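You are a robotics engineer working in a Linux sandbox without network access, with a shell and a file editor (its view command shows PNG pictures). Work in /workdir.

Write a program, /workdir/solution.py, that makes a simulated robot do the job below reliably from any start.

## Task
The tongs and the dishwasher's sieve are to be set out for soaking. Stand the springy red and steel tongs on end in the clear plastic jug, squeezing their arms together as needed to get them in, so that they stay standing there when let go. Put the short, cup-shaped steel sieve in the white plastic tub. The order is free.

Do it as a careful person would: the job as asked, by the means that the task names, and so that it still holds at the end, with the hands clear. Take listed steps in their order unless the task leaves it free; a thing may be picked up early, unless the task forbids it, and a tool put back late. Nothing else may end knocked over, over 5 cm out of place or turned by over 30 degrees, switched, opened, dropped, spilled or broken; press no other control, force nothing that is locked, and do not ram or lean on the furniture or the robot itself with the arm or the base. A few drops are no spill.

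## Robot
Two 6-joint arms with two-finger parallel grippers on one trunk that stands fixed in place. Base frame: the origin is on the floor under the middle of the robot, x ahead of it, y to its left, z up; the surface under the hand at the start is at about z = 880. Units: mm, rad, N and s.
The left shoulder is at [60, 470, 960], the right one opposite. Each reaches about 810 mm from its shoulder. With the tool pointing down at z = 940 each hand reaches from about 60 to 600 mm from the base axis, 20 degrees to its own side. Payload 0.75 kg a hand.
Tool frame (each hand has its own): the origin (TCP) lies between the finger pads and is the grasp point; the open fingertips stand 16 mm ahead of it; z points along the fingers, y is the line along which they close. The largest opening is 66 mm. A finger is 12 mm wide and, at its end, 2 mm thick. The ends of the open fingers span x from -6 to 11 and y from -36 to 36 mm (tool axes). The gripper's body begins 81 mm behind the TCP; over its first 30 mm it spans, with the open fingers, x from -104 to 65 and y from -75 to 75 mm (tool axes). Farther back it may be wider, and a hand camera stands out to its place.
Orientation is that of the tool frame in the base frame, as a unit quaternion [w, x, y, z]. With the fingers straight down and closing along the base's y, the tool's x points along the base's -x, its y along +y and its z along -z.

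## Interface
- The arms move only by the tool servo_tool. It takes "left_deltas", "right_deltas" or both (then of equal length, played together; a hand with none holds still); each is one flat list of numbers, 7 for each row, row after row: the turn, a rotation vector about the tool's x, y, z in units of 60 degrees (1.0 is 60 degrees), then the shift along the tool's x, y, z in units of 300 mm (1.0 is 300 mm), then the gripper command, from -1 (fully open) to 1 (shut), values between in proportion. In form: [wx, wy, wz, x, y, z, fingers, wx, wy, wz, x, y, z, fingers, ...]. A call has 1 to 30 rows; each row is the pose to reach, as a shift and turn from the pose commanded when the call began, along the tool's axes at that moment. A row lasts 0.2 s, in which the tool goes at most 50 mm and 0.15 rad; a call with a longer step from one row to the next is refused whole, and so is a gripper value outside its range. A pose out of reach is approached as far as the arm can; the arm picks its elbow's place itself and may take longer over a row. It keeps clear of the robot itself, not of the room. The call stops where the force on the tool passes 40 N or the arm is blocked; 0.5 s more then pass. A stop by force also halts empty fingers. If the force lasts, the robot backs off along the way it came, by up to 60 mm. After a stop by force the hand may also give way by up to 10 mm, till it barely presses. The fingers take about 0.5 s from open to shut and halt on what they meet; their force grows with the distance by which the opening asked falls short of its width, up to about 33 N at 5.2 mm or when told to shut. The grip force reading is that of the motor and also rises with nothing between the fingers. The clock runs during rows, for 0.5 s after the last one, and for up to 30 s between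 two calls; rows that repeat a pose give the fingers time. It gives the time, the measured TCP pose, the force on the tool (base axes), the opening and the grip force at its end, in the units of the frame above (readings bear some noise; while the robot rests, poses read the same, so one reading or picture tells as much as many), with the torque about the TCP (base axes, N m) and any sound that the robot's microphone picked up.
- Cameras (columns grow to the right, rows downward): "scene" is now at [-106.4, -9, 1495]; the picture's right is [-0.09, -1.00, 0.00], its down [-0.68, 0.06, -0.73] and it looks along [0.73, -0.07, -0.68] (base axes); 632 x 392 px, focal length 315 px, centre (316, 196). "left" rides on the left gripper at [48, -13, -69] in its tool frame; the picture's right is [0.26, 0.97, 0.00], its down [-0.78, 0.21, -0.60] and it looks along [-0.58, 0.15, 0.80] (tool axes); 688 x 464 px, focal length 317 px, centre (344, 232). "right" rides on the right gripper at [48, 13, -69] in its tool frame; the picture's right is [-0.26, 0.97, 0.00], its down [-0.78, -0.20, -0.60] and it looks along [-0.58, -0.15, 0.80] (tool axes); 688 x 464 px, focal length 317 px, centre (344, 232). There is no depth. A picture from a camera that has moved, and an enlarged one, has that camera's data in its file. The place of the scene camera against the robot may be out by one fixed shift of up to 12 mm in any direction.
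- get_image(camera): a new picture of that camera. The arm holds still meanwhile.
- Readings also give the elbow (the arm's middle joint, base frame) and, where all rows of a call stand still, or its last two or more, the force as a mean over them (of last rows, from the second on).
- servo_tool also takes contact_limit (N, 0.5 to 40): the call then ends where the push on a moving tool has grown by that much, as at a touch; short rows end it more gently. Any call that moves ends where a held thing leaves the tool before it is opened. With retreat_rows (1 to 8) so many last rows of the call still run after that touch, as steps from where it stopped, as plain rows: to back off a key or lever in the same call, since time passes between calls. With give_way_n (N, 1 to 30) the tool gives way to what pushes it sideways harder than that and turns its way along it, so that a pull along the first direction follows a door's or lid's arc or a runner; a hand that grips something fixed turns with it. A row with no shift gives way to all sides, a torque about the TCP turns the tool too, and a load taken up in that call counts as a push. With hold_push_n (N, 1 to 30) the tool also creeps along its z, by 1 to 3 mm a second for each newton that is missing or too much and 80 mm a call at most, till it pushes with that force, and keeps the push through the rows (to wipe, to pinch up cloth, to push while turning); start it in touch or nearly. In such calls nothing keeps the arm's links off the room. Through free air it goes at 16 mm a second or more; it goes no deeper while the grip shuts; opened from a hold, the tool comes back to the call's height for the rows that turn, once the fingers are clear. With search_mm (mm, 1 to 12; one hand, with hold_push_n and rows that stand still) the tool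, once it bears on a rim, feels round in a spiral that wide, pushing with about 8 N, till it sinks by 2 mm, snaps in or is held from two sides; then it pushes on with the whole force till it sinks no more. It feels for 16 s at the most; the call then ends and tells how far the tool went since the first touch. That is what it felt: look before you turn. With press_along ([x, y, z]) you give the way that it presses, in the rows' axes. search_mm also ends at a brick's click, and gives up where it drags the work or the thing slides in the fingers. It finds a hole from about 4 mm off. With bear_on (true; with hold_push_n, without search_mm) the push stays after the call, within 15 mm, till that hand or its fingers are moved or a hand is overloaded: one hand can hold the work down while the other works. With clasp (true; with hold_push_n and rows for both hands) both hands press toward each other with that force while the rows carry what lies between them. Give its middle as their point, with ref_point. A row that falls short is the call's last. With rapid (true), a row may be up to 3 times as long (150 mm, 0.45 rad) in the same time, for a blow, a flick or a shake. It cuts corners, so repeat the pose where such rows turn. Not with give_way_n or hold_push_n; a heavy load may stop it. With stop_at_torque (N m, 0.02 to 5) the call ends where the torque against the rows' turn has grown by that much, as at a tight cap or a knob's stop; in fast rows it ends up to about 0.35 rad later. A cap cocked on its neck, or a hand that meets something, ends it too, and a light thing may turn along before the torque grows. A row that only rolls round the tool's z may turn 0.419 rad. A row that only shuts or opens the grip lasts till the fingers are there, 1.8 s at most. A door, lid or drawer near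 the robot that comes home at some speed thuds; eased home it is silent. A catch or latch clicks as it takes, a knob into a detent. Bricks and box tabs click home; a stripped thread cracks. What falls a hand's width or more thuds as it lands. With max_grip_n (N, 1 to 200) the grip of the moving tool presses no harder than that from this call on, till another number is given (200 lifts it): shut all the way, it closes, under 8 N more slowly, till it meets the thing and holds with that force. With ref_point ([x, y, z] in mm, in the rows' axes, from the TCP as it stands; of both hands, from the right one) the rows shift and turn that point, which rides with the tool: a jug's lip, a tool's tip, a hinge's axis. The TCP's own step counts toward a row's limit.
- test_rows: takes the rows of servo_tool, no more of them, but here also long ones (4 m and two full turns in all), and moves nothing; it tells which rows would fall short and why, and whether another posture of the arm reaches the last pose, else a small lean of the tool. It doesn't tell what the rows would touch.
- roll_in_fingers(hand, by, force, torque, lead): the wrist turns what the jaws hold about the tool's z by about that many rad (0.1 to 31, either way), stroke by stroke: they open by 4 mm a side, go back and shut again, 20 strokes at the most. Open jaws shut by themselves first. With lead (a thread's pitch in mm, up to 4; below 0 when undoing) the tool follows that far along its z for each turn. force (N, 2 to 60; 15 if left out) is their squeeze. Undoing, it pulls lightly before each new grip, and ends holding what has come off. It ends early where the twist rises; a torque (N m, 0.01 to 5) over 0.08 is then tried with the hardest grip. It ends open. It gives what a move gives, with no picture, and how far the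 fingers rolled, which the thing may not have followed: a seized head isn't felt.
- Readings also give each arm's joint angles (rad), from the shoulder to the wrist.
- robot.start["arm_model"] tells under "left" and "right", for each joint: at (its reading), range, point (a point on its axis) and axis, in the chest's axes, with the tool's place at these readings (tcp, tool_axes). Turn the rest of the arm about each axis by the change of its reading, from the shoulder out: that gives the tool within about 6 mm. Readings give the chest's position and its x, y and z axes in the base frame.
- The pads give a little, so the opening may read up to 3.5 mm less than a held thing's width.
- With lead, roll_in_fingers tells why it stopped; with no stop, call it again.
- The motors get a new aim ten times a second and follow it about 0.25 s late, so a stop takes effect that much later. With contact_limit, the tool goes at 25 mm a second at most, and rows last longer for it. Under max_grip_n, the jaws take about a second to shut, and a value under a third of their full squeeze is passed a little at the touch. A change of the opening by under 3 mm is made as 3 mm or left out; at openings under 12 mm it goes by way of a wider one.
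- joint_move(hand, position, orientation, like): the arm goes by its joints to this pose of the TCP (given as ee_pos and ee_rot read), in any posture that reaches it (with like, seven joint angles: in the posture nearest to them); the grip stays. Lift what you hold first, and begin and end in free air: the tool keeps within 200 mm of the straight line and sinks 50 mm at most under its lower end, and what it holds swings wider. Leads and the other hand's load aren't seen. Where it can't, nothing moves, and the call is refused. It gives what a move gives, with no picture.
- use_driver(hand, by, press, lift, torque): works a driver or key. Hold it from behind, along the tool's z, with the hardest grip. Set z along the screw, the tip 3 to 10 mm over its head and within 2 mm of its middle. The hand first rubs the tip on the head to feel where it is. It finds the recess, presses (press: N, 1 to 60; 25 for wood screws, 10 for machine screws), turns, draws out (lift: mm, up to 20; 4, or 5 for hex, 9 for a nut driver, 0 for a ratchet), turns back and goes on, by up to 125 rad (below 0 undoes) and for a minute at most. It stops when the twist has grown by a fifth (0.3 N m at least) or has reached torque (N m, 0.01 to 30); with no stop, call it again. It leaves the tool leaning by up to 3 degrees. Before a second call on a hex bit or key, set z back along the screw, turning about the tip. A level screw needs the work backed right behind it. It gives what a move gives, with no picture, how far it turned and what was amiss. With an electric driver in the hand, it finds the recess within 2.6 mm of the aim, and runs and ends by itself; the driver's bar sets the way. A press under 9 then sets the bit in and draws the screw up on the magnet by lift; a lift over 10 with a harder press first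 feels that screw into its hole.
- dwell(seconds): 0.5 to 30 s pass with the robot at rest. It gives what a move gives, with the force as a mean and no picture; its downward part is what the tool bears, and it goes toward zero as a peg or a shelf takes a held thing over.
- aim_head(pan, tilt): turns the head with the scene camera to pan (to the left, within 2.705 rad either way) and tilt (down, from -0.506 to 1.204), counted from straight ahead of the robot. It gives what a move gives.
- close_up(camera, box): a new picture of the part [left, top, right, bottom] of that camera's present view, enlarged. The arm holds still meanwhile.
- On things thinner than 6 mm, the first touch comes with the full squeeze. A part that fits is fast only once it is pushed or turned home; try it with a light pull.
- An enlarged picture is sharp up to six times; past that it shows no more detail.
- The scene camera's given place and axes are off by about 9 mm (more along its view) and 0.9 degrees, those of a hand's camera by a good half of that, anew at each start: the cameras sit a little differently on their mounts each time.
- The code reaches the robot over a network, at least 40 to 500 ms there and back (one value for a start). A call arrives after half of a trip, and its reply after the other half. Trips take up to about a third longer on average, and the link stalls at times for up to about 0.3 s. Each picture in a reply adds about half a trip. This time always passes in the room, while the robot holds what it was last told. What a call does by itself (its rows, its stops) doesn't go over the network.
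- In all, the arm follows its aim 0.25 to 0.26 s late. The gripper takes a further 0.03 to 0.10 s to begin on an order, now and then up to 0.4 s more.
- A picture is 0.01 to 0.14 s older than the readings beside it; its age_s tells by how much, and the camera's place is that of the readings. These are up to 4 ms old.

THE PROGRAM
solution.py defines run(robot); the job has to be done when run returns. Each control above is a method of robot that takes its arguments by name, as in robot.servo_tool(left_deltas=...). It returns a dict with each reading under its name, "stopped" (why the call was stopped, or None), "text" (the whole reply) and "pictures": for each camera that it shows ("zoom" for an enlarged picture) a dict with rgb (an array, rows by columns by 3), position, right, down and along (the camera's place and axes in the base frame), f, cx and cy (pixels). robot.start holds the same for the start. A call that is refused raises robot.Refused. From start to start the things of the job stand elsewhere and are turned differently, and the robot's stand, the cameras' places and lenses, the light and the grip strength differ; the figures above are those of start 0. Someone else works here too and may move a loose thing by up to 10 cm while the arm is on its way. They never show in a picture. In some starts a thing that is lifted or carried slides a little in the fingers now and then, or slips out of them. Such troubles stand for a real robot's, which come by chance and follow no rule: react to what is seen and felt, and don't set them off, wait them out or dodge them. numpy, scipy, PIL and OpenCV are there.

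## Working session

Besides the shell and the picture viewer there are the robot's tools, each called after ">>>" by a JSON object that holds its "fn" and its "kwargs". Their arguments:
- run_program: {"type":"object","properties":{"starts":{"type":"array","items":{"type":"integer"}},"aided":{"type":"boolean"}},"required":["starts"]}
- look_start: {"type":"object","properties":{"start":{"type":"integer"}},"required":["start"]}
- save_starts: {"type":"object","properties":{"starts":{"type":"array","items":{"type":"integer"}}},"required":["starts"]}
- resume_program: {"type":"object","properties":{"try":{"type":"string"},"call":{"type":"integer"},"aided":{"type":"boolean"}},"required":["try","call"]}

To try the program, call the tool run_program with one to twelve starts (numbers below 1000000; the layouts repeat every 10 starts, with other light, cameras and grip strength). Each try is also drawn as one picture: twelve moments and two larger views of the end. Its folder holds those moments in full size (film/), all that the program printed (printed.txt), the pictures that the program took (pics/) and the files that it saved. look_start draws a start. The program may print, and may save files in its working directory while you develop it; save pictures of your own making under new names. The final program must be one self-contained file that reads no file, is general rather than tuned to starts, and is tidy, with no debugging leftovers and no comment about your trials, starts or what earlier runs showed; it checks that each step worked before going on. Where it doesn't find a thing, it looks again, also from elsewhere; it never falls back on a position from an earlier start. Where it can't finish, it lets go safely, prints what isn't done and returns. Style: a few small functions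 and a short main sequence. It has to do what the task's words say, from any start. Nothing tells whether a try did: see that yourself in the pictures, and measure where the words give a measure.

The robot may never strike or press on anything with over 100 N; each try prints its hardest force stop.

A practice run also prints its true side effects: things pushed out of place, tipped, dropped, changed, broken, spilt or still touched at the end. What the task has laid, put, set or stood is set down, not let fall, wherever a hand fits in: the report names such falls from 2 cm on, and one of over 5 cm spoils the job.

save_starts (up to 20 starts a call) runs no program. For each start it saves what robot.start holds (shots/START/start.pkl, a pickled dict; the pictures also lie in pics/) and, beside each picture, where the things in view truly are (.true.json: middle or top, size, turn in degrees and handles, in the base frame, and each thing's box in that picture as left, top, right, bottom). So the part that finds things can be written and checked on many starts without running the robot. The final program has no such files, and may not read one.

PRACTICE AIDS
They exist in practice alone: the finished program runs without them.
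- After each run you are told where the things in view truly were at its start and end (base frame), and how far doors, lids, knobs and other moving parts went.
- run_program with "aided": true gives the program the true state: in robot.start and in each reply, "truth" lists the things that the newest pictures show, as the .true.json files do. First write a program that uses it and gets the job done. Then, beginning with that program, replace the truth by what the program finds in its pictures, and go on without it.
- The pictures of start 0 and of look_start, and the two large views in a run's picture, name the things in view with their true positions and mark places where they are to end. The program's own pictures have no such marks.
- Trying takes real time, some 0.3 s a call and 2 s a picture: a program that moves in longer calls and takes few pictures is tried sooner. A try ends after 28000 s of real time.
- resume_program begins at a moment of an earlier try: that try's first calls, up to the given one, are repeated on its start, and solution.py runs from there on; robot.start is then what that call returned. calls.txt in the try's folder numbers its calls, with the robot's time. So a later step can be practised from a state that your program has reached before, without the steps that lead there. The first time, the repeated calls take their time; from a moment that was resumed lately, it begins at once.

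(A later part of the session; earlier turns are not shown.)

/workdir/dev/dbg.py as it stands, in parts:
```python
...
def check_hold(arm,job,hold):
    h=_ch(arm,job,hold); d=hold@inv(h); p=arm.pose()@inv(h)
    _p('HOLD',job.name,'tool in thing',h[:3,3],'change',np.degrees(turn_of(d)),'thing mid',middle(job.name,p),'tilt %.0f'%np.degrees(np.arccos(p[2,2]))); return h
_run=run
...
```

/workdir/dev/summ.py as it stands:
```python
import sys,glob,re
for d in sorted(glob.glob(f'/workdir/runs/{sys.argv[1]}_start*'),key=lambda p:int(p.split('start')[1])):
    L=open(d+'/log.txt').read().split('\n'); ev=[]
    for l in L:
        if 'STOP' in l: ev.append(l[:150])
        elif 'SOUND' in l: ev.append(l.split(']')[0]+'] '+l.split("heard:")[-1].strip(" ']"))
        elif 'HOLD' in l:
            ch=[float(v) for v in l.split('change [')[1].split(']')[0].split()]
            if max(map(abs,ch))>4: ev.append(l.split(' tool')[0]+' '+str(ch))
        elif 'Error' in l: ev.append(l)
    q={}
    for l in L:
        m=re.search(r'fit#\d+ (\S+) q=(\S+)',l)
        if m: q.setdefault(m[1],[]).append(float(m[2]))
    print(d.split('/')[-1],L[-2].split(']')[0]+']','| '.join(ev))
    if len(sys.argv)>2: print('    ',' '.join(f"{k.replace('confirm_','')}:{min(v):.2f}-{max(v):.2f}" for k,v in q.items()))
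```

>>> {"fn": "run_program", "kwargs": {"starts": [10,11,12,13,14,15,16,17,18,19], "aided": true}}

```text
start 10: the program ran to its end; ended at 265 s after 114 calls; force stops 1, the hardest at 40 N; side effects: none; picture: runs/008_start10/film.png
truly, at the start (base frame, mm): serving tongs middle [336.0, 150.0, 877.0], turned -90.0 degrees; dosing jug middle [654.0, 56.0, 938.0], turned -144.0 degrees; tank sieve middle [441.0, 100.0, 912.0], turned 70.0 degrees; food tub middle [719.0, 227.0, 900.0], turned 177.0 degrees; tongs' arm middle [370.0, 150.0, 876.0], turned to -0.0 degrees (shut 0.0, open 15.0); fork drawer middle [396.0, -557.0, 737.0], slid to 0.0 (shut 0.0, open 368.0)
truly, at the end (base frame, mm): serving tongs middle [650.0, 93.0, 989.0], turned -30.0 degrees; dosing jug middle [654.0, 55.0, 938.0], turned -143.0 degrees; tank sieve middle [714.0, 232.0, 916.0], turned 112.0 degrees; food tub middle [719.0, 227.0, 900.0], turned 177.0 degrees; tongs' arm middle [632.0, 64.0, 989.0], turned to -0.0 degrees (shut 0.0, open 15.0); spray gun middle [745.0, 497.0, 1162.0], turned to 0.0 degrees (shut -35.0, open 35.0); fork drawer middle [396.0, -557.0, 737.0], slid to 0.0 (shut 0.0, open 368.0)
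truly, parts that move: tongs' arm turns from 0 (shut) to 15 (open) degrees: -0 at the start, -0 to 15 on the way, -0 at the end; fork drawer slides from 0 (shut) to 368 (open) mm: 0 at the start, 0 to 0 on the way, 0 at the end; spray gun turns from -35 (shut) to 35 (open) degrees: 0 at the start, 0 to 0 on the way, 0 at the end; swivel spout turns from -50 (shut) to 4 (open) degrees: 0 at the start, 0 to 0 on the way, 0 at the end; hot tap head turns from 0 (shut) to 90 (open) degrees: 0 at the start, 0 to 0 on the way, 0 at the end; spray hose turns from -40 (shut) to 40 (open) degrees: 0 at the start, 0 to 0 on the way, 0 at the end; cold tap head turns from 0 (shut) to 90 (open) degrees: 0 at the start, 0 to 0 on the way, 0 at the end
the jug is nowhere to be seen
the tub is nowhere to be seen
the arm stopped: stopped in row 5 (left hand): the force on the tool passed its limit at 40 N (the readings are from after the stop); the commanded pose is now the measured one

start 11: the program ran to its end; ended at 146 s after 69 calls; force stops 0; side effects: none; picture: runs/008_start11/film.png
truly, at the start (base frame, mm): serving tongs middle [377.0, 37.0, 877.0], turned -95.0 degrees; dosing jug middle [543.0, -50.0, 938.0], turned -176.0 degrees; tank sieve middle [500.0, 91.0, 912.0], turned -107.0 degrees; food tub middle [704.0, 128.0, 900.0], turned 8.0 degrees; tongs' arm middle [411.0, 35.0, 876.0], turned to -0.0 degrees (shut 0.0, open 15.0)
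truly, at the end (base frame, mm): serving tongs middle [377.0, 37.0, 877.0], turned -95.0 degrees; dosing jug middle [543.0, -50.0, 938.0], turned -176.0 degrees; tank sieve middle [707.0, 134.0, 916.0], turned -58.0 degrees; food tub middle [704.0, 128.0, 900.0], turned 8.0 degrees; spray gun trigger middle [745.0, 427.0, 1181.0], turned to -0.0 degrees (shut 0.0, open 7.0); spray gun middle [745.0, 397.0, 1162.0], turned to 0.0 degrees (shut -35.0, open 35.0); swivel spout middle [746.0, 480.0, 1167.0], turned to 0.0 degrees (shut -50.0, open 4.0)
truly, parts that move: tongs' arm turns from 0 (shut) to 15 (open) degrees: -0 at the start, -0 to -0 on the way, -0 at the end; spray gun trigger turns from 0 (shut) to 7 (open) degrees: -0 at the start, -0 to -0 on the way, -0 at the end; spray gun turns from -35 (shut) to 35 (open) degrees: 0 at the start, 0 to 0 on the way, 0 at the end; swivel spout turns from -50 (shut) to 4 (open) degrees: 0 at the start, 0 to 0 on the way, 0 at the end; spout valve turns from 0 (shut) to 90 (open) degrees: 90 at the start, 90 to 90 on the way, 90 at the end; spray hose turns from -40 (shut) to 40 (open) degrees: 0 at the start, 0 to 0 on the way, 0 at the end; cold tap head turns from 0 (shut) to 90 (open) degrees: 0 at the start, 0 to 0 on the way, 0 at the end
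the arm stopped: stopped in row 9 (left hand): the held thing left the tool; the commanded pose is now the measured one

start 12: the program ran to its end; ended at 124 s after 55 calls; force stops 0; side effects: none; picture: runs/008_start12/film.png
truly, at the start (base frame, mm): serving tongs middle [339.0, 171.0, 877.0], turned -91.0 degrees; dosing jug middle [503.0, 65.0, 938.0], turned 65.0 degrees; tank sieve middle [513.0, 223.0, 912.0], turned -2.0 degrees; food tub middle [713.0, 181.0, 900.0], turned -1.0 degrees; tongs' arm middle [373.0, 171.0, 876.0], turned to -0.0 degrees (shut 0.0, open 15.0); fork drawer middle [396.0, -557.0, 737.0], slid to 0.0 (shut 0.0, open 368.0)
truly, at the end (base frame, mm): serving tongs middle [339.0, 171.0, 877.0], turned -91.0 degrees; dosing jug middle [503.0, 65.0, 938.0], turned 65.0 degrees; tank sieve middle [704.0, 186.0, 916.0], turned -7.0 degrees; food tub middle [713.0, 181.0, 900.0], turned -1.0 degrees; tongs' arm middle [373.0, 171.0, 876.0], turned to -0.0 degrees (shut 0.0, open 15.0); spray gun middle [745.0, 497.0, 1162.0], turned to 0.0 degrees (shut -35.0, open 35.0); fork drawer middle [396.0, -557.0, 737.0], slid to 0.0 (shut 0.0, open 368.0); spray gun trigger middle [745.0, 527.0, 1181.0], turned to -0.0 degrees (shut 0.0, open 7.0)
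truly, parts that move: tongs' arm turns from 0 (shut) to 15 (open) degrees: -0 at the start, -0 to -0 on the way, -0 at the end; fork drawer slides from 0 (shut) to 368 (open) mm: 0 at the start, 0 to 0 on the way, 0 at the end; swivel spout turns from -50 (shut) to 4 (open) degrees: 0 at the start, 0 to 0 on the way, 0 at the end; cold tap head turns from 0 (shut) to 90 (open) degrees: 0 at the start, 0 to 0 on the way, 0 at the end; spray hose turns from -40 (shut) to 40 (open) degrees: 0 at the start, 0 to 0 on the way, 0 at the end; spray gun turns from -35 (shut) to 35 (open) degrees: 0 at the start, 0 to 0 on the way, 0 at the end; spray gun trigger turns from 0 (shut) to 7 (open) degrees: -0 at the start, -0 to -0 on the way, -0 at the end

start 13: the program ran to its end; ended at 116 s after 58 calls; force stops 0; side effects: none; picture: runs/008_start13/film.png
truly, at the start (base frame, mm): serving tongs middle [336.0, 50.0, 877.0], turned -90.0 degrees; dosing jug middle [592.0, -48.0, 938.0], turned 12.0 degrees; tank sieve middle [431.0, 55.0, 912.0], turned -88.0 degrees; food tub middle [705.0, 110.0, 900.0], turned -2.0 degrees; tongs' arm middle [370.0, 50.0, 876.0], turned to -0.0 degrees (shut 0.0, open 15.0)
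truly, at the end (base frame, mm): serving tongs middle [336.0, 50.0, 877.0], turned -90.0 degrees; dosing jug middle [592.0, -48.0, 938.0], turned 12.0 degrees; tank sieve middle [693.0, 117.0, 916.0], turned -66.0 degrees; food tub middle [705.0, 110.0, 900.0], turned -2.0 degrees; spray gun trigger middle [745.0, 427.0, 1181.0], turned to -0.0 degrees (shut 0.0, open 7.0); spray gun middle [745.0, 397.0, 1162.0], turned to 0.0 degrees (shut -35.0, open 35.0); swivel spout middle [746.0, 480.0, 1167.0], turned to 0.0 degrees (shut -50.0, open 4.0)
truly, parts that move: tongs' arm turns from 0 (shut) to 15 (open) degrees: -0 at the start, -0 to -0 on the way, -0 at the end; spray gun turns from -35 (shut) to 35 (open) degrees: 0 at the start, 0 to 0 on the way, 0 at the end; cold tap head turns from 0 (shut) to 90 (open) degrees: 0 at the start, 0 to 0 on the way, 0 at the end; hot tap head turns from 0 (shut) to 90 (open) degrees: 0 at the start, 0 to 0 on the way, 0 at the end; spray hose turns from -40 (shut) to 40 (open) degrees: 0 at the start, 0 to 0 on the way, 0 at the end; spray gun trigger turns from 0 (shut) to 7 (open) degrees: -0 at the start, -0 to -0 on the way, -0 at the end; swivel spout turns from -50 (shut) to 4 (open) degrees: 0 at the start, 0 to 0 on the way, 0 at the end
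the arm has no way to bring the tongs into the jug

start 14: the program ran to its end; ended at 219 s after 95 calls; force stops 0; side effects: none; picture: runs/008_start14/film.png
truly, at the start (base frame, mm): serving tongs middle [336.0, 100.0, 877.0], turned -90.0 degrees; dosing jug middle [451.0, 48.0, 938.0], turned 174.0 degrees; tank sieve middle [477.0, 196.0, 912.0], turned -89.0 degrees; food tub middle [648.0, 115.0, 900.0], turned 114.0 degrees; tongs' arm middle [370.0, 100.0, 876.0], turned to -0.0 degrees (shut 0.0, open 15.0)
truly, at the end (base frame, mm): serving tongs middle [432.0, 60.0, 989.0], turned -10.0 degrees; dosing jug middle [441.0, 38.0, 938.0], turned -164.0 degrees; tank sieve middle [653.0, 117.0, 916.0], turned -52.0 degrees; food tub middle [648.0, 115.0, 900.0], turned 114.0 degrees; spray gun middle [745.0, 447.0, 1162.0], turned to 0.0 degrees (shut -35.0, open 35.0); spray gun trigger middle [745.0, 477.0, 1181.0], turned to -0.0 degrees (shut 0.0, open 7.0); tongs' arm middle [426.0, 27.0, 989.0], turned to 0.0 degrees (shut 0.0, open 15.0)
truly, parts that move: tongs' arm turns from 0 (shut) to 15 (open) degrees: -0 at the start, -0 to 15 on the way, 0 at the end; spray gun turns from -35 (shut) to 35 (open) degrees: 0 at the start, 0 to 0 on the way, 0 at the end; swivel spout turns from -50 (shut) to 4 (open) degrees: 0 at the start, 0 to 0 on the way, 0 at the end; cold tap head turns from 0 (shut) to 90 (open) degrees: 0 at the start, 0 to 0 on the way, 0 at the end; spray gun trigger turns from 0 (shut) to 7 (open) degrees: -0 at the start, -0 to -0 on the way, -0 at the end
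the tongs is not where it was

start 15: the program ran to its end; ended at 207 s after 87 calls; force stops 0; side effects: none; picture: runs/008_start15/film.png
truly, at the start (base frame, mm): serving tongs middle [336.0, 150.0, 877.0], turned -90.0 degrees; dosing jug middle [462.0, 79.0, 938.0], turned 94.0 degrees; tank sieve middle [512.0, 243.0, 912.0], turned -32.0 degrees; food tub middle [713.0, 138.0, 900.0], turned 78.0 degrees; tongs' arm middle [370.0, 150.0, 876.0], turned to -0.0 degrees (shut 0.0, open 15.0); fork drawer middle [396.0, -557.0, 737.0], slid to 0.0 (shut 0.0, open 368.0)
truly, at the end (base frame, mm): serving tongs middle [447.0, 83.0, 988.0], turned -34.0 degrees; dosing jug middle [462.0, 79.0, 938.0], turned 94.0 degrees; tank sieve middle [714.0, 139.0, 916.0], turned -40.0 degrees; food tub middle [713.0, 138.0, 900.0], turned 78.0 degrees; tongs' arm middle [429.0, 57.0, 989.0], turned to 0.9 degrees (shut 0.0, open 15.0); fork drawer middle [396.0, -557.0, 737.0], slid to 0.0 (shut 0.0, open 368.0); spray gun middle [745.0, 497.0, 1162.0], turned to 0.0 degrees (shut -35.0, open 35.0); spray gun trigger middle [745.0, 527.0, 1181.0], turned to -0.0 degrees (shut 0.0, open 7.0)
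truly, parts that move: tongs' arm turns from 0 (shut) to 15 (open) degrees: -0 at the start, -0 to 15 on the way, 0.9 at the end; fork drawer slides from 0 (shut) to 368 (open) mm: 0 at the start, 0 to 0 on the way, 0 at the end; spray gun turns from -35 (shut) to 35 (open) degrees: 0 at the start, 0 to 0 on the way, 0 at the end; spray gun trigger turns from 0 (shut) to 7 (open) degrees: -0 at the start, -0 to -0 on the way, -0 at the end; swivel spout turns from -50 (shut) to 4 (open) degrees: 0 at the start, 0 to 0 on the way, 0 at the end; cold tap head turns from 0 (shut) to 90 (open) degrees: 0 at the start, 0 to 0 on the way, 0 at the end
the arm has no way to bring the tongs into the jug

start 16: the program ran to its end; ended at 124 s after 52 calls; force stops 0; side effects: none; picture: runs/008_start16/film.png
truly, at the start (base frame, mm): serving tongs middle [336.0, 50.0, 877.0], turned -90.0 degrees; dosing jug middle [560.0, -54.0, 938.0], turned -90.0 degrees; tank sieve middle [427.0, 21.0, 912.0], turned 53.0 degrees; food tub middle [667.0, 119.0, 900.0], turned -13.0 degrees; tongs' arm middle [370.0, 50.0, 876.0], turned to -0.0 degrees (shut 0.0, open 15.0)
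truly, at the end (base frame, mm): serving tongs middle [336.0, 50.0, 877.0], turned -90.0 degrees; dosing jug middle [560.0, -54.0, 938.0], turned -90.0 degrees; tank sieve middle [670.0, 120.0, 916.0], turned 111.0 degrees; food tub middle [667.0, 119.0, 900.0], turned -13.0 degrees; spray gun middle [745.0, 397.0, 1162.0], turned to 0.0 degrees (shut -35.0, open 35.0); spray gun trigger middle [745.0, 427.0, 1181.0], turned to -0.0 degrees (shut 0.0, open 7.0); swivel spout middle [746.0, 480.0, 1167.0], turned to 0.0 degrees (shut -50.0, open 4.0)
truly, parts that move: tongs' arm turns from 0 (shut) to 15 (open) degrees: -0 at the start, -0 to -0 on the way, -0 at the end; spray gun turns from -35 (shut) to 35 (open) degrees: 0 at the start, 0 to 0 on the way, 0 at the end; swivel spout turns from -50 (shut) to 4 (open) degrees: 0 at the start, 0 to 0 on the way, 0 at the end; cold tap head turns from 0 (shut) to 90 (open) degrees: 0 at the start, 0 to 0 on the way, 0 at the end; spout valve turns from 0 (shut) to 90 (open) degrees: 90 at the start, 90 to 90 on the way, 90 at the end; spray hose turns from -40 (shut) to 40 (open) degrees: 0 at the start, 0 to 0 on the way, 0 at the end; spray gun trigger turns from 0 (shut) to 7 (open) degrees: -0 at the start, -0 to -0 on the way, -0 at the end

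start 17: the program ran to its end; ended at 398 s after 179 calls; force stops 1, the hardest at 42 N; side effects: none; picture: runs/008_start17/film.png
truly, at the start (base frame, mm): serving tongs middle [404.0, 198.0, 877.0], turned -92.0 degrees; dosing jug middle [539.0, 58.0, 938.0], turned 170.0 degrees; tank sieve middle [511.0, 215.0, 912.0], turned 64.0 degrees; food tub middle [719.0, 186.0, 900.0], turned 178.0 degrees; tongs' arm middle [438.0, 198.0, 876.0], turned to -0.0 degrees (shut 0.0, open 15.0); fork drawer middle [396.0, -557.0, 737.0], slid to 0.0 (shut 0.0, open 368.0)
truly, at the end (base frame, mm): serving tongs middle [572.0, 77.0, 990.0], turned -69.0 degrees; dosing jug middle [551.0, 53.0, 938.0], turned 160.0 degrees; tank sieve middle [708.0, 191.0, 916.0], turned 110.0 degrees; food tub middle [719.0, 186.0, 900.0], turned 178.0 degrees; fork drawer middle [396.0, -557.0, 737.0], slid to 0.0 (shut 0.0, open 368.0)
truly, parts that move: tongs' arm turns from 0 (shut) to 15 (open) degrees: -0 at the start, -0 to 15 on the way, 0.1 at the end; fork drawer slides from 0 (shut) to 368 (open) mm: 0 at the start, 0 to 0 on the way, 0 at the end; spray gun turns from -35 (shut) to 35 (open) degrees: 0 at the start, 0 to 0 on the way, 0 at the end; swivel spout turns from -50 (shut) to 4 (open) degrees: 0 at the start, 0 to 0 on the way, 0 at the end; cold tap head turns from 0 (shut) to 90 (open) degrees: 0 at the start, 0 to 0 on the way, 0 at the end
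the tub is nowhere to be seen
the tub is nowhere to be seen
the arm has no way to bring the sieve into the tub
the arm has no way to bring the sieve into the tub
the arm has no way to bring the sieve into the tub
the sieve is not where it was
the arm has no way to bring the tongs into the jug
the arm has no way to bring the tongs into the jug
the arm has no way to bring the tongs into the jug
the arm has no way to bring the tongs into the jug
the arm stopped: stopped in row 19 (left hand): the force on the tool passed its limit at 42 N (the readings are from after the stop); the commanded pose is now the measured one

start 18: the program ran to its end; ended at 611 s after 297 calls; force stops 0; side effects: none; picture: runs/008_start18/film.png
truly, at the start (base frame, mm): serving tongs middle [336.0, 50.0, 877.0], turned -90.0 degrees; dosing jug middle [650.0, -43.0, 938.0], turned 32.0 degrees; tank sieve middle [448.0, 42.0, 912.0], turned 177.0 degrees; food tub middle [719.0, 134.0, 900.0], turned 0.0 degrees; tongs' arm middle [370.0, 50.0, 876.0], turned to -0.0 degrees (shut 0.0, open 15.0)
truly, at the end (base frame, mm): serving tongs middle [336.0, 50.0, 877.0], turned -90.0 degrees; dosing jug middle [650.0, -43.0, 938.0], turned 32.0 degrees; tank sieve middle [714.0, 142.0, 916.0], turned -166.0 degrees; food tub middle [719.0, 134.0, 900.0], turned 0.0 degrees; spray gun trigger middle [745.0, 427.0, 1181.0], turned to -0.0 degrees (shut 0.0, open 7.0); spray gun middle [745.0, 397.0, 1162.0], turned to 0.0 degrees (shut -35.0, open 35.0); swivel spout middle [746.0, 480.0, 1167.0], turned to 0.0 degrees (shut -50.0, open 4.0)
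truly, parts that move: tongs' arm turns from 0 (shut) to 15 (open) degrees: -0 at the start, -0 to -0 on the way, -0 at the end; spray gun turns from -35 (shut) to 35 (open) degrees: 0 at the start, 0 to 0 on the way, 0 at the end; swivel spout turns from -50 (shut) to 4 (open) degrees: 0 at the start, 0 to 0 on the way, 0 at the end; cold tap head turns from 0 (shut) to 90 (open) degrees: 0 at the start, 0 to 0 on the way, 0 at the end; spout valve turns from 0 (shut) to 90 (open) degrees: 90 at the start, 90 to 90 on the way, 90 at the end; spray hose turns from -40 (shut) to 40 (open) degrees: 0 at the start, 0 to 0 on the way, 0 at the end; spray gun trigger turns from 0 (shut) to 7 (open) degrees: -0 at the start, -0 to -0 on the way, -0 at the end
the sieve slipped out
the tub is nowhere to be seen
the tub is nowhere to be seen
the tub is nowhere to be seen
the tub is nowhere to be seen
the tub is nowhere to be seen
the arm has no way to bring the sieve into the tub
the arm has no way to bring the sieve into the tub
the arm has no way to bring the sieve into the tub
the arm has no way to bring the sieve into the tub
the arm has no way to bring the sieve into the tub

start 19: the program ran to its end; ended at 189 s after 90 calls; force stops 0; side effects: none; picture: runs/008_start19/film.png
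truly, at the start (base frame, mm): serving tongs middle [336.0, 150.0, 877.0], turned -90.0 degrees; dosing jug middle [522.0, 51.0, 938.0], turned -100.0 degrees; tank sieve middle [419.0, 207.0, 912.0], turned 92.0 degrees; food tub middle [730.0, 173.0, 900.0], turned -87.0 degrees; tongs' arm middle [370.0, 150.0, 876.0], turned to -0.0 degrees (shut 0.0, open 15.0); fork drawer middle [396.0, -557.0, 737.0], slid to 0.0 (shut 0.0, open 368.0)
truly, at the end (base frame, mm): serving tongs middle [582.0, 123.0, 989.0], turned -60.0 degrees; dosing jug middle [581.0, 73.0, 938.0], turned -97.0 degrees; tank sieve middle [719.0, 178.0, 916.0], turned 139.0 degrees; food tub middle [730.0, 173.0, 900.0], turned -87.0 degrees; tongs' arm middle [553.0, 106.0, 989.0], turned to 0.3 degrees (shut 0.0, open 15.0); spray gun middle [745.0, 497.0, 1162.0], turned to 0.0 degrees (shut -35.0, open 35.0); fork drawer middle [396.0, -557.0, 737.0], slid to 0.0 (shut 0.0, open 368.0)
truly, parts that move: tongs' arm turns from 0 (shut) to 15 (open) degrees: -0 at the start, -0 to 15 on the way, 0.3 at the end; fork drawer slides from 0 (shut) to 368 (open) mm: 0 at the start, 0 to 0 on the way, 0 at the end; spray gun turns from -35 (shut) to 35 (open) degrees: 0 at the start, 0 to 0 on the way, 0 at the end; hot tap head turns from 0 (shut) to 90 (open) degrees: 0 at the start, 0 to 0 on the way, 0 at the end; spray hose turns from -40 (shut) to 40 (open) degrees: 0 at the start, 0 to 0 on the way, 0 at the end; cold tap head turns from 0 (shut) to 90 (open) degrees: 0 at the start, 0 to 0 on the way, 0 at the end
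```

```bash
cd /workdir; python3 dev/summ.py 008 q | cut -c1-420; echo; grep -h "stands_in" runs/008_start1[1236]/log.txt | cut -c1-60 | sort -t= -k2 -r | head -5; echo; for s in 10 17 18; do grep -E "fit#.*(tub|jug)" runs/008_start$s/log.txt | head -12 | awk '{print $1,$2,$3,$4}' | tr '\n' ';'; echo; done
```

```text
008_start10 [263] [89] HOLD sieve [0.6, 19.3, -8.4]| [97] HOLD sieve [5.6, -0.5, 6.6]| [142] thud| [146] HOLD tongs [0.2, 35.2, -0.2]| [243] STOP call 102 stopped in row 5 (left hand): the force on the tool passed its limit at 40 N (the readings are from after the stop); the commanded
     sieve:0.72-0.93 tub:0.33-0.99 jug:0.35-0.71 tongs:0.95-0.96 stands_in2:0.22-0.65 pick:0.72-0.94 check_hold:0.09-0.41 check_hold2:0.29-0.62
008_start11 [145] [82] STOP call 35 stopped in row 9 (left hand): the held thing left the tool; the commanded pose is now the measured one [-6.7, 2.3, -2.1] [0.408, 0.5| [114] HOLD sieve [6.6, 3.3, 7.0]
     sieve:0.29-0.93 tub:0.69-0.96 jug:0.79-0.82 tongs:0.90-0.91 stands_in2:0.39-0.63 pick:0.74-0.76 check_hold:0.36-0.50 check_hold2:0.39-0.66
008_start12 [121] [94] HOLD sieve [-3.4, 7.1, -11.8]
     sieve:0.83-0.94 tub:0.68-0.97 jug:0.80-0.87 tongs:0.93-0.95 stands_in2:0.38-0.60 pick:0.89-0.89 check_hold:0.33-0.43 check_hold2:0.37-0.60
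008_start13 [112] [86] HOLD sieve [5.2, -1.0, 1.0]| [95] HOLD sieve [-6.2, 2.8, 6.4]
     sieve:0.79-0.88 tub:0.68-0.97 jug:0.83-0.87 tongs:0.63-0.94 stands_in2:0.33-0.63 pick:0.73-0.73 check_hold:0.37-0.58 check_hold2:0.50-0.58
008_start14 [217] [85] HOLD sieve [-3.9, -4.2, 2.7]| [90] HOLD sieve [-3.9, 5.2, -7.0]| [133] thud
     sieve:0.73-0.90 tub:0.85-1.00 jug:0.72-0.86 tongs:0.20-0.94 stands_in2:0.42-0.74 pick:0.40-0.96 check_hold:0.38-0.59 check_hold2:0.38-0.77
008_start15 [196] [94] HOLD sieve [7.0, -2.7, -3.7]| [146] thud
     sieve:0.71-0.94 tub:0.70-0.95 jug:0.64-0.87 tongs:0.08-0.94 stands_in2:0.38-0.63 pick:0.72-0.89 check_hold:0.36-0.61 check_hold2:0.40-0.64
008_start16 [121] [94] HOLD sieve [7.3, 2.8, -5.9]
     sieve:0.83-0.94 tub:0.78-1.00 jug:0.88-0.91 tongs:0.97-0.97 stands_in2:0.41-0.65 pick:0.74-0.74 check_hold:0.36-0.61 check_hold2:0.42-0.66
008_start17 [397] [88] HOLD sieve [1.3, -5.2, -9.6]| [100] HOLD sieve [-4.5, -7.2, -1.9]| [113] HOLD sieve [5.0, 30.0, -0.5]| [131] HOLD sieve [-13.0, 8.0, 3.4]| [159] HOLD sieve [6.9, -3.2, -9.5]| [214] HOLD sieve [3.2, 23.6, -9.6]| [220] HOLD sieve [8.5, 2.8, -0.7]| [259] thud| [262] HOLD tongs [0.1, 25.5, -1.7]| [270] thud| [276] HOLD tongs [-1.7, 39.6, -0.8]| [280] HOLD tongs [-0.1, -8.6, -0.0]| [287] HOLD tongs 
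     sieve:0.18-0.94 tub:0.20-0.96 jug:0.70-0.84 tongs:0.26-0.88 stands_in2:0.37-0.74 pick:0.02-0.89 check_hold:-0.04-0.84 check_hold2:0.13-0.85
008_start18 [610] [98] HOLD sieve [0.5, 1.9, 5.3]| [104] HOLD sieve [2.9, -6.4, -3.0]| [109] HOLD sieve [12.4, -3.8, -19.5]| [120] HOLD sieve [-12.6, 1.5, 16.6]| [126] HOLD sieve [6.7, 11.6, -18.0]| [131] HOLD sieve [4.0, -9.5, 2.8]| [137] HOLD sieve [9.8, -3.4, -10.5]| [355] HOLD sieve [-3.1, -18.3, 3.0]| [361] HOLD sieve [-10.0, -7.8, 9.9]| [366] HOLD sieve [3.1, 13.7, 8.3]| [378] HOLD sieve [4.2, -3.1, 4.8]| [384]
     sieve:0.15-0.94 tub:0.25-0.98 jug:0.76-0.78 tongs:0.96-0.96 stands_in2:0.31-0.72 pick:0.73-0.78 check_hold:-0.16-0.70 check_hold2:0.05-0.72
008_start19 [188] [95] HOLD sieve [-1.4, 6.8, 3.2]| [133] thud
     sieve:0.42-0.92 tub:0.75-0.93 jug:0.10-0.82 tongs:0.94-0.94 stands_in2:0.20-0.65 pick:0.73-0.92 check_hold:0.40-0.84 check_hold2:0.50-0.85

[68] fit#13 stands_in2 q=0.65  moved [-2.3  3.8 -2.7] turn [
[68] fit#11 stands_in2 q=0.64  moved [ 0.7 -2.  -1. ] turn [
[145] fit#46 stands_in2 q=0.63  moved [0.1 3.5 0.4] turn [-1
[112] fit#42 stands_in2 q=0.63  moved [ 2.9 -0.6  0.5] turn 
[62] fit#10 stands_in2 q=0.63  moved [ 1.8 -0.4  1.3] turn [

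[6] fit#2 confirm_tub q=0.91;[6] fit#3 confirm_jug q=0.68;[68] fit#5 confirm_tub q=0.91;[68] fit#7 confirm_jug q=0.71;[97] fit#22 confirm_tub q=0.72;[124] fit#29 confirm_tub q=0.99;[124] fit#31 confirm_jug q=0.67;[160] fit#46 confirm_jug q=0.62;[193] fit#53 confirm_tub q=0.97;[193] fit#55 confirm_jug q=0.53;[193] fit#56 confirm_jug q=0.51;[193] fit#57 confirm_jug q=0.35;
[4] fit#2 confirm_tub q=0.87;[4] fit#3 confirm_jug q=0.82;[61] fit#5 confirm_tub q=0.87;[61] fit#7 confirm_jug q=0.81;[88] fit#22 confirm_tub q=0.59;[96] fit#23 confirm_tub q=0.20;[96] fit#24 confirm_tub q=0.46;[96] fit#25 confirm_tub q=0.49;[96] fit#26 confirm_tub q=0.34;[113] fit#33 confirm_tub q=0.58;[127] fit#34 confirm_tub q=0.33;[127] fit#35 confirm_tub q=0.47;
[5] fit#2 confirm_tub q=0.90;[5] fit#3 confirm_jug q=0.78;[62] fit#5 confirm_tub q=0.91;[62] fit#7 confirm_jug q=0.77;[93] fit#21 confirm_tub q=0.47;[98] fit#22 confirm_tub q=0.90;[104] fit#29 confirm_tub q=0.50;[109] fit#30 confirm_tub q=0.83;[114] fit#37 confirm_tub q=0.49;[120] fit#38 confirm_tub q=0.91;[126] fit#45 confirm_tub q=0.53;[131] fit#46 confirm_tub q=0.88;
```

```bash
cd /workdir/runs; f() { grep -vE "stands_in|check_hold|confirm_" $1/log.txt | sed -n "/^\[$2\]/,/^\[$3\]/p" | sed 's/calls //; s/tool in thing//; s/serving //; s/  */ /g' | cut -c1-150; }; echo 14; grep -vE "stands_in|check_hold" 008_start14/log.txt | grep -B7 -A3 "truth dosing" | tail -n +7 | sed 's/  */ /g' | cut -c1-150; echo 10; f 008_start10 142 193; echo 18; grep -B3 -A2 -m2 "grip" 008_start18/log.txt | sed 's/  */ /g' | cut -c1-150
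```

```text
14
[181] travel calls 77-78 miss [1.7 2.2 0. ] 0.8deg at [ 301.7 432.2 1150. ] w 65.6 gf 0.0 F [2.4, -2.0, -7.0]
[181] fit#53 confirm_tub q=0.98 moved [0.4 0.2 0.4] turn [0.1 0. 0.2] at [641. 124.2 868.4]
[181] fit#54 confirm_sieve q=0.73 moved [4.1 0.7 1. ] turn [-0.2 0.2 -0. ] at [649.3 126.6 869. ]
[181] fit#55 confirm_jug q=0.72 moved [ 0.8 -0.3 -0.8] turn [-0.1 -0.1 -0. ] at [465.8 54.3 867.2]
[181] fit#62 confirm_tongs q=0.20 moved [-1.3 -2. -2.8] turn [-0.3 0.4 2.9] at [ 433. 70.4 1106.6]
[181] fit#63 confirm_tongs q=0.74 moved [-1. -0.1 -0.4] turn [ 0.3 0.1 -0.1] at [309.8 -79.6 855. ]
[201] truth serving tongs [432.0, 60.0, 989.0] -10.0 112 [871.0, 1106.0]
[201] truth dosing jug [441.0, 38.0, 938.0] -164.0 0 [868.0, 1008.0]
[201] travel calls 86-87 miss [-2.8 -2.7 4.9] 0.9deg at [296. -81. 953.] w 65.6 gf 0.1 F [-4.8, 23.4, -2.3]
[201] fit#64 pick q=0.40 moved [-1. -0.5 0.3] turn [-0.1 -0. 0.1] at [308.8 -80.1 868.3]
[205] straight calls 89-89 miss [-1. -1.3 7.3] 0.9deg at [ 246.3 -75.6 1068.4] w 65.6 gf 0.1 F [-2.6, 28.8, -9.7]
10
[142] truth tongs [348.0, 150.0, 877.0] -84.0 0 [868.0, 886.0]
[142] SOUND 58 ['heard: thud']
[142] grip 58-58 at [354.4 206.9 886.4] w 16.3 gf 29.0 F [-3.5, 3.3, 5.5]
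[146] truth tongs [350.0, 158.0, 951.0] -81.0 37 [869.0, 1033.0]
[146] straight 59-59 miss [ 0.4 -0.6 -1.1] 0.2deg at [354.8 206.3 995.2] w 16.3 gf 27.9 F [0.7, -1.4, -10.5]
[146] HOLD tongs [48.6 0.9 18.8] change [ 0.2 35.2 -0.2] thing mid [353.3 158. 948.7] tilt 35
[154] truth tongs [516.0, 137.0, 1104.0] -73.0 80 [1016.0, 1192.0]
[160] truth tongs [608.0, 100.0, 1138.0] -42.0 126 [1032.0, 1243.0]
[160] travel 61-62 miss [-1. -0.3 2.5] 0.4deg at [ 576.1 121.3 1187.4] w 16.3 gf 27.6 F [-13.5, 13.9, -8.1]
[160] HOLD tongs [48.3 1.4 17.7] change [-0.1 0.6 0.7] thing mid [ 617. 100.1 1138.4] tilt 125
[163] truth tongs [609.0, 101.0, 1135.0] -41.0 125 [1029.0, 1242.0]
[163] straight 65-65 miss [-0.5 0.3 0.2] 0.2deg at [ 577.1 121.3 1186. ] w 16.3 gf 27.2 F [-13.9, 12.3, -10.0]
[165] truth tongs [623.0, 93.0, 1072.0] -44.0 117 [957.0, 1187.0]
[165] straight 66-66 miss [-1.3 0.6 1.3] 0.2deg at [ 598.3 109. 1128.7] w 16.3 gf 26.7 F [-17.6, 13.9, -9.2]
[165] HOLD tongs [46.8 0.5 16.2] change [0. 0. 0.5] thing mid [ 630.6 91.8 1070.7] tilt 116
[168] truth tongs [640.0, 85.0, 1015.0] -47.0 109 [894.0, 1135.0]
[168] straight 68-68 miss [ 0.5 -0.3 1.1] 0.2deg at [ 622.2 96.6 1075.4] w 16.3 gf 27.5 F [-20.1, 14.1, -7.5]
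[168] HOLD tongs [36.2 -1.8 10.6] change [ 0.3 3.6 -2.2] thing mid [ 650.4 82.8 1003.1] tilt 112
[172] truth tongs [643.0, 82.0, 998.0] -62.0 103 [875.0, 1122.0]
[172] straight 70-70 miss [-0.9 -1.5 -2.6] 0.3deg at [ 632.5 92.5 1061.9] w 16.3 gf 27.2 F [-27.0, 18.7, -10.8]
[176] truth tongs [650.0, 93.0, 989.0] -30.0 112 [871.0, 1106.0]
[176] grip 71-71 at [ 632.7 92.7 1061.9] w 54.0 gf 0.1 F [-13.1, 9.2, -3.6]
[180] straight 72-72 miss [-0.1 0.9 3.8] 0.5deg at [ 578.2 117.9 1164.1] w 54.0 gf 0.0 F [17.3, -12.3, 5.8]
[193] travel 73-74 miss [ 1.9 2.1 -0.3] 0.4deg at [ 301.9 432.1 1149.7] w 66.0 gf 0.0 F [12.2, -3.5, 8.9]
18
[76] fit#14 pick q=0.73 moved [ 2.5 -1.3 -0.4] turn [ 0.1 -0.2 -1.2] at [447.4 40.3 867.6]
[81] straight calls 32-33 miss [ 0.4 -0.2 -0.1] 0.4deg at [448.4 39. 948.6] w 28.1 gf 0.1 F [-7.6, 12.4, -0.4]
[83] truth tank sieve [448.0, 43.0, 914.0] 178.0 1 [869.0, 960.0]
[83] grip calls 34-34 at [449.4 39.9 948.6] w 2.7 gf 31.6 F [-7.1, 11.1, 0.5]
[86] truth tank sieve [447.0, 44.0, 992.0] 178.0 1 [947.0, 1037.0]
[86] straight calls 35-35 miss [-0.8 0.8 -2.6] 0.3deg at [ 448.6 40.7 1026. ] w 2.7 gf 32.5 F [-0.6, 1.2, -11.5]
--
[152] truth tank sieve [423.0, 50.0, 923.0] -155.0 24 [860.0, 987.0]
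[152] straight calls 68-72 miss [-0.3 -2. 7. ] 0.7deg at [423.3 36.2 944.7] w 0.0 gf 30.6 F [2.1, -10.6, 24.6]
[160] truth tank sieve [428.0, 43.0, 915.0] -144.0 4 [867.0, 963.0]
[160] grip calls 73-73 at [423.1 38.3 939.5] w 62.0 gf 0.1 F [-1.0, 3.3, 23.0]
[164] truth tank sieve [424.0, 38.0, 912.0] -149.0 0 [868.0, 957.0]
[164] straight calls 74-74 miss [ -2.9 -1.2 -10.6] 1.8deg at [ 353.5 5.9 1005.3] w 65.9 gf 0.0 F [-0.6, 9.6, -7.6]
```

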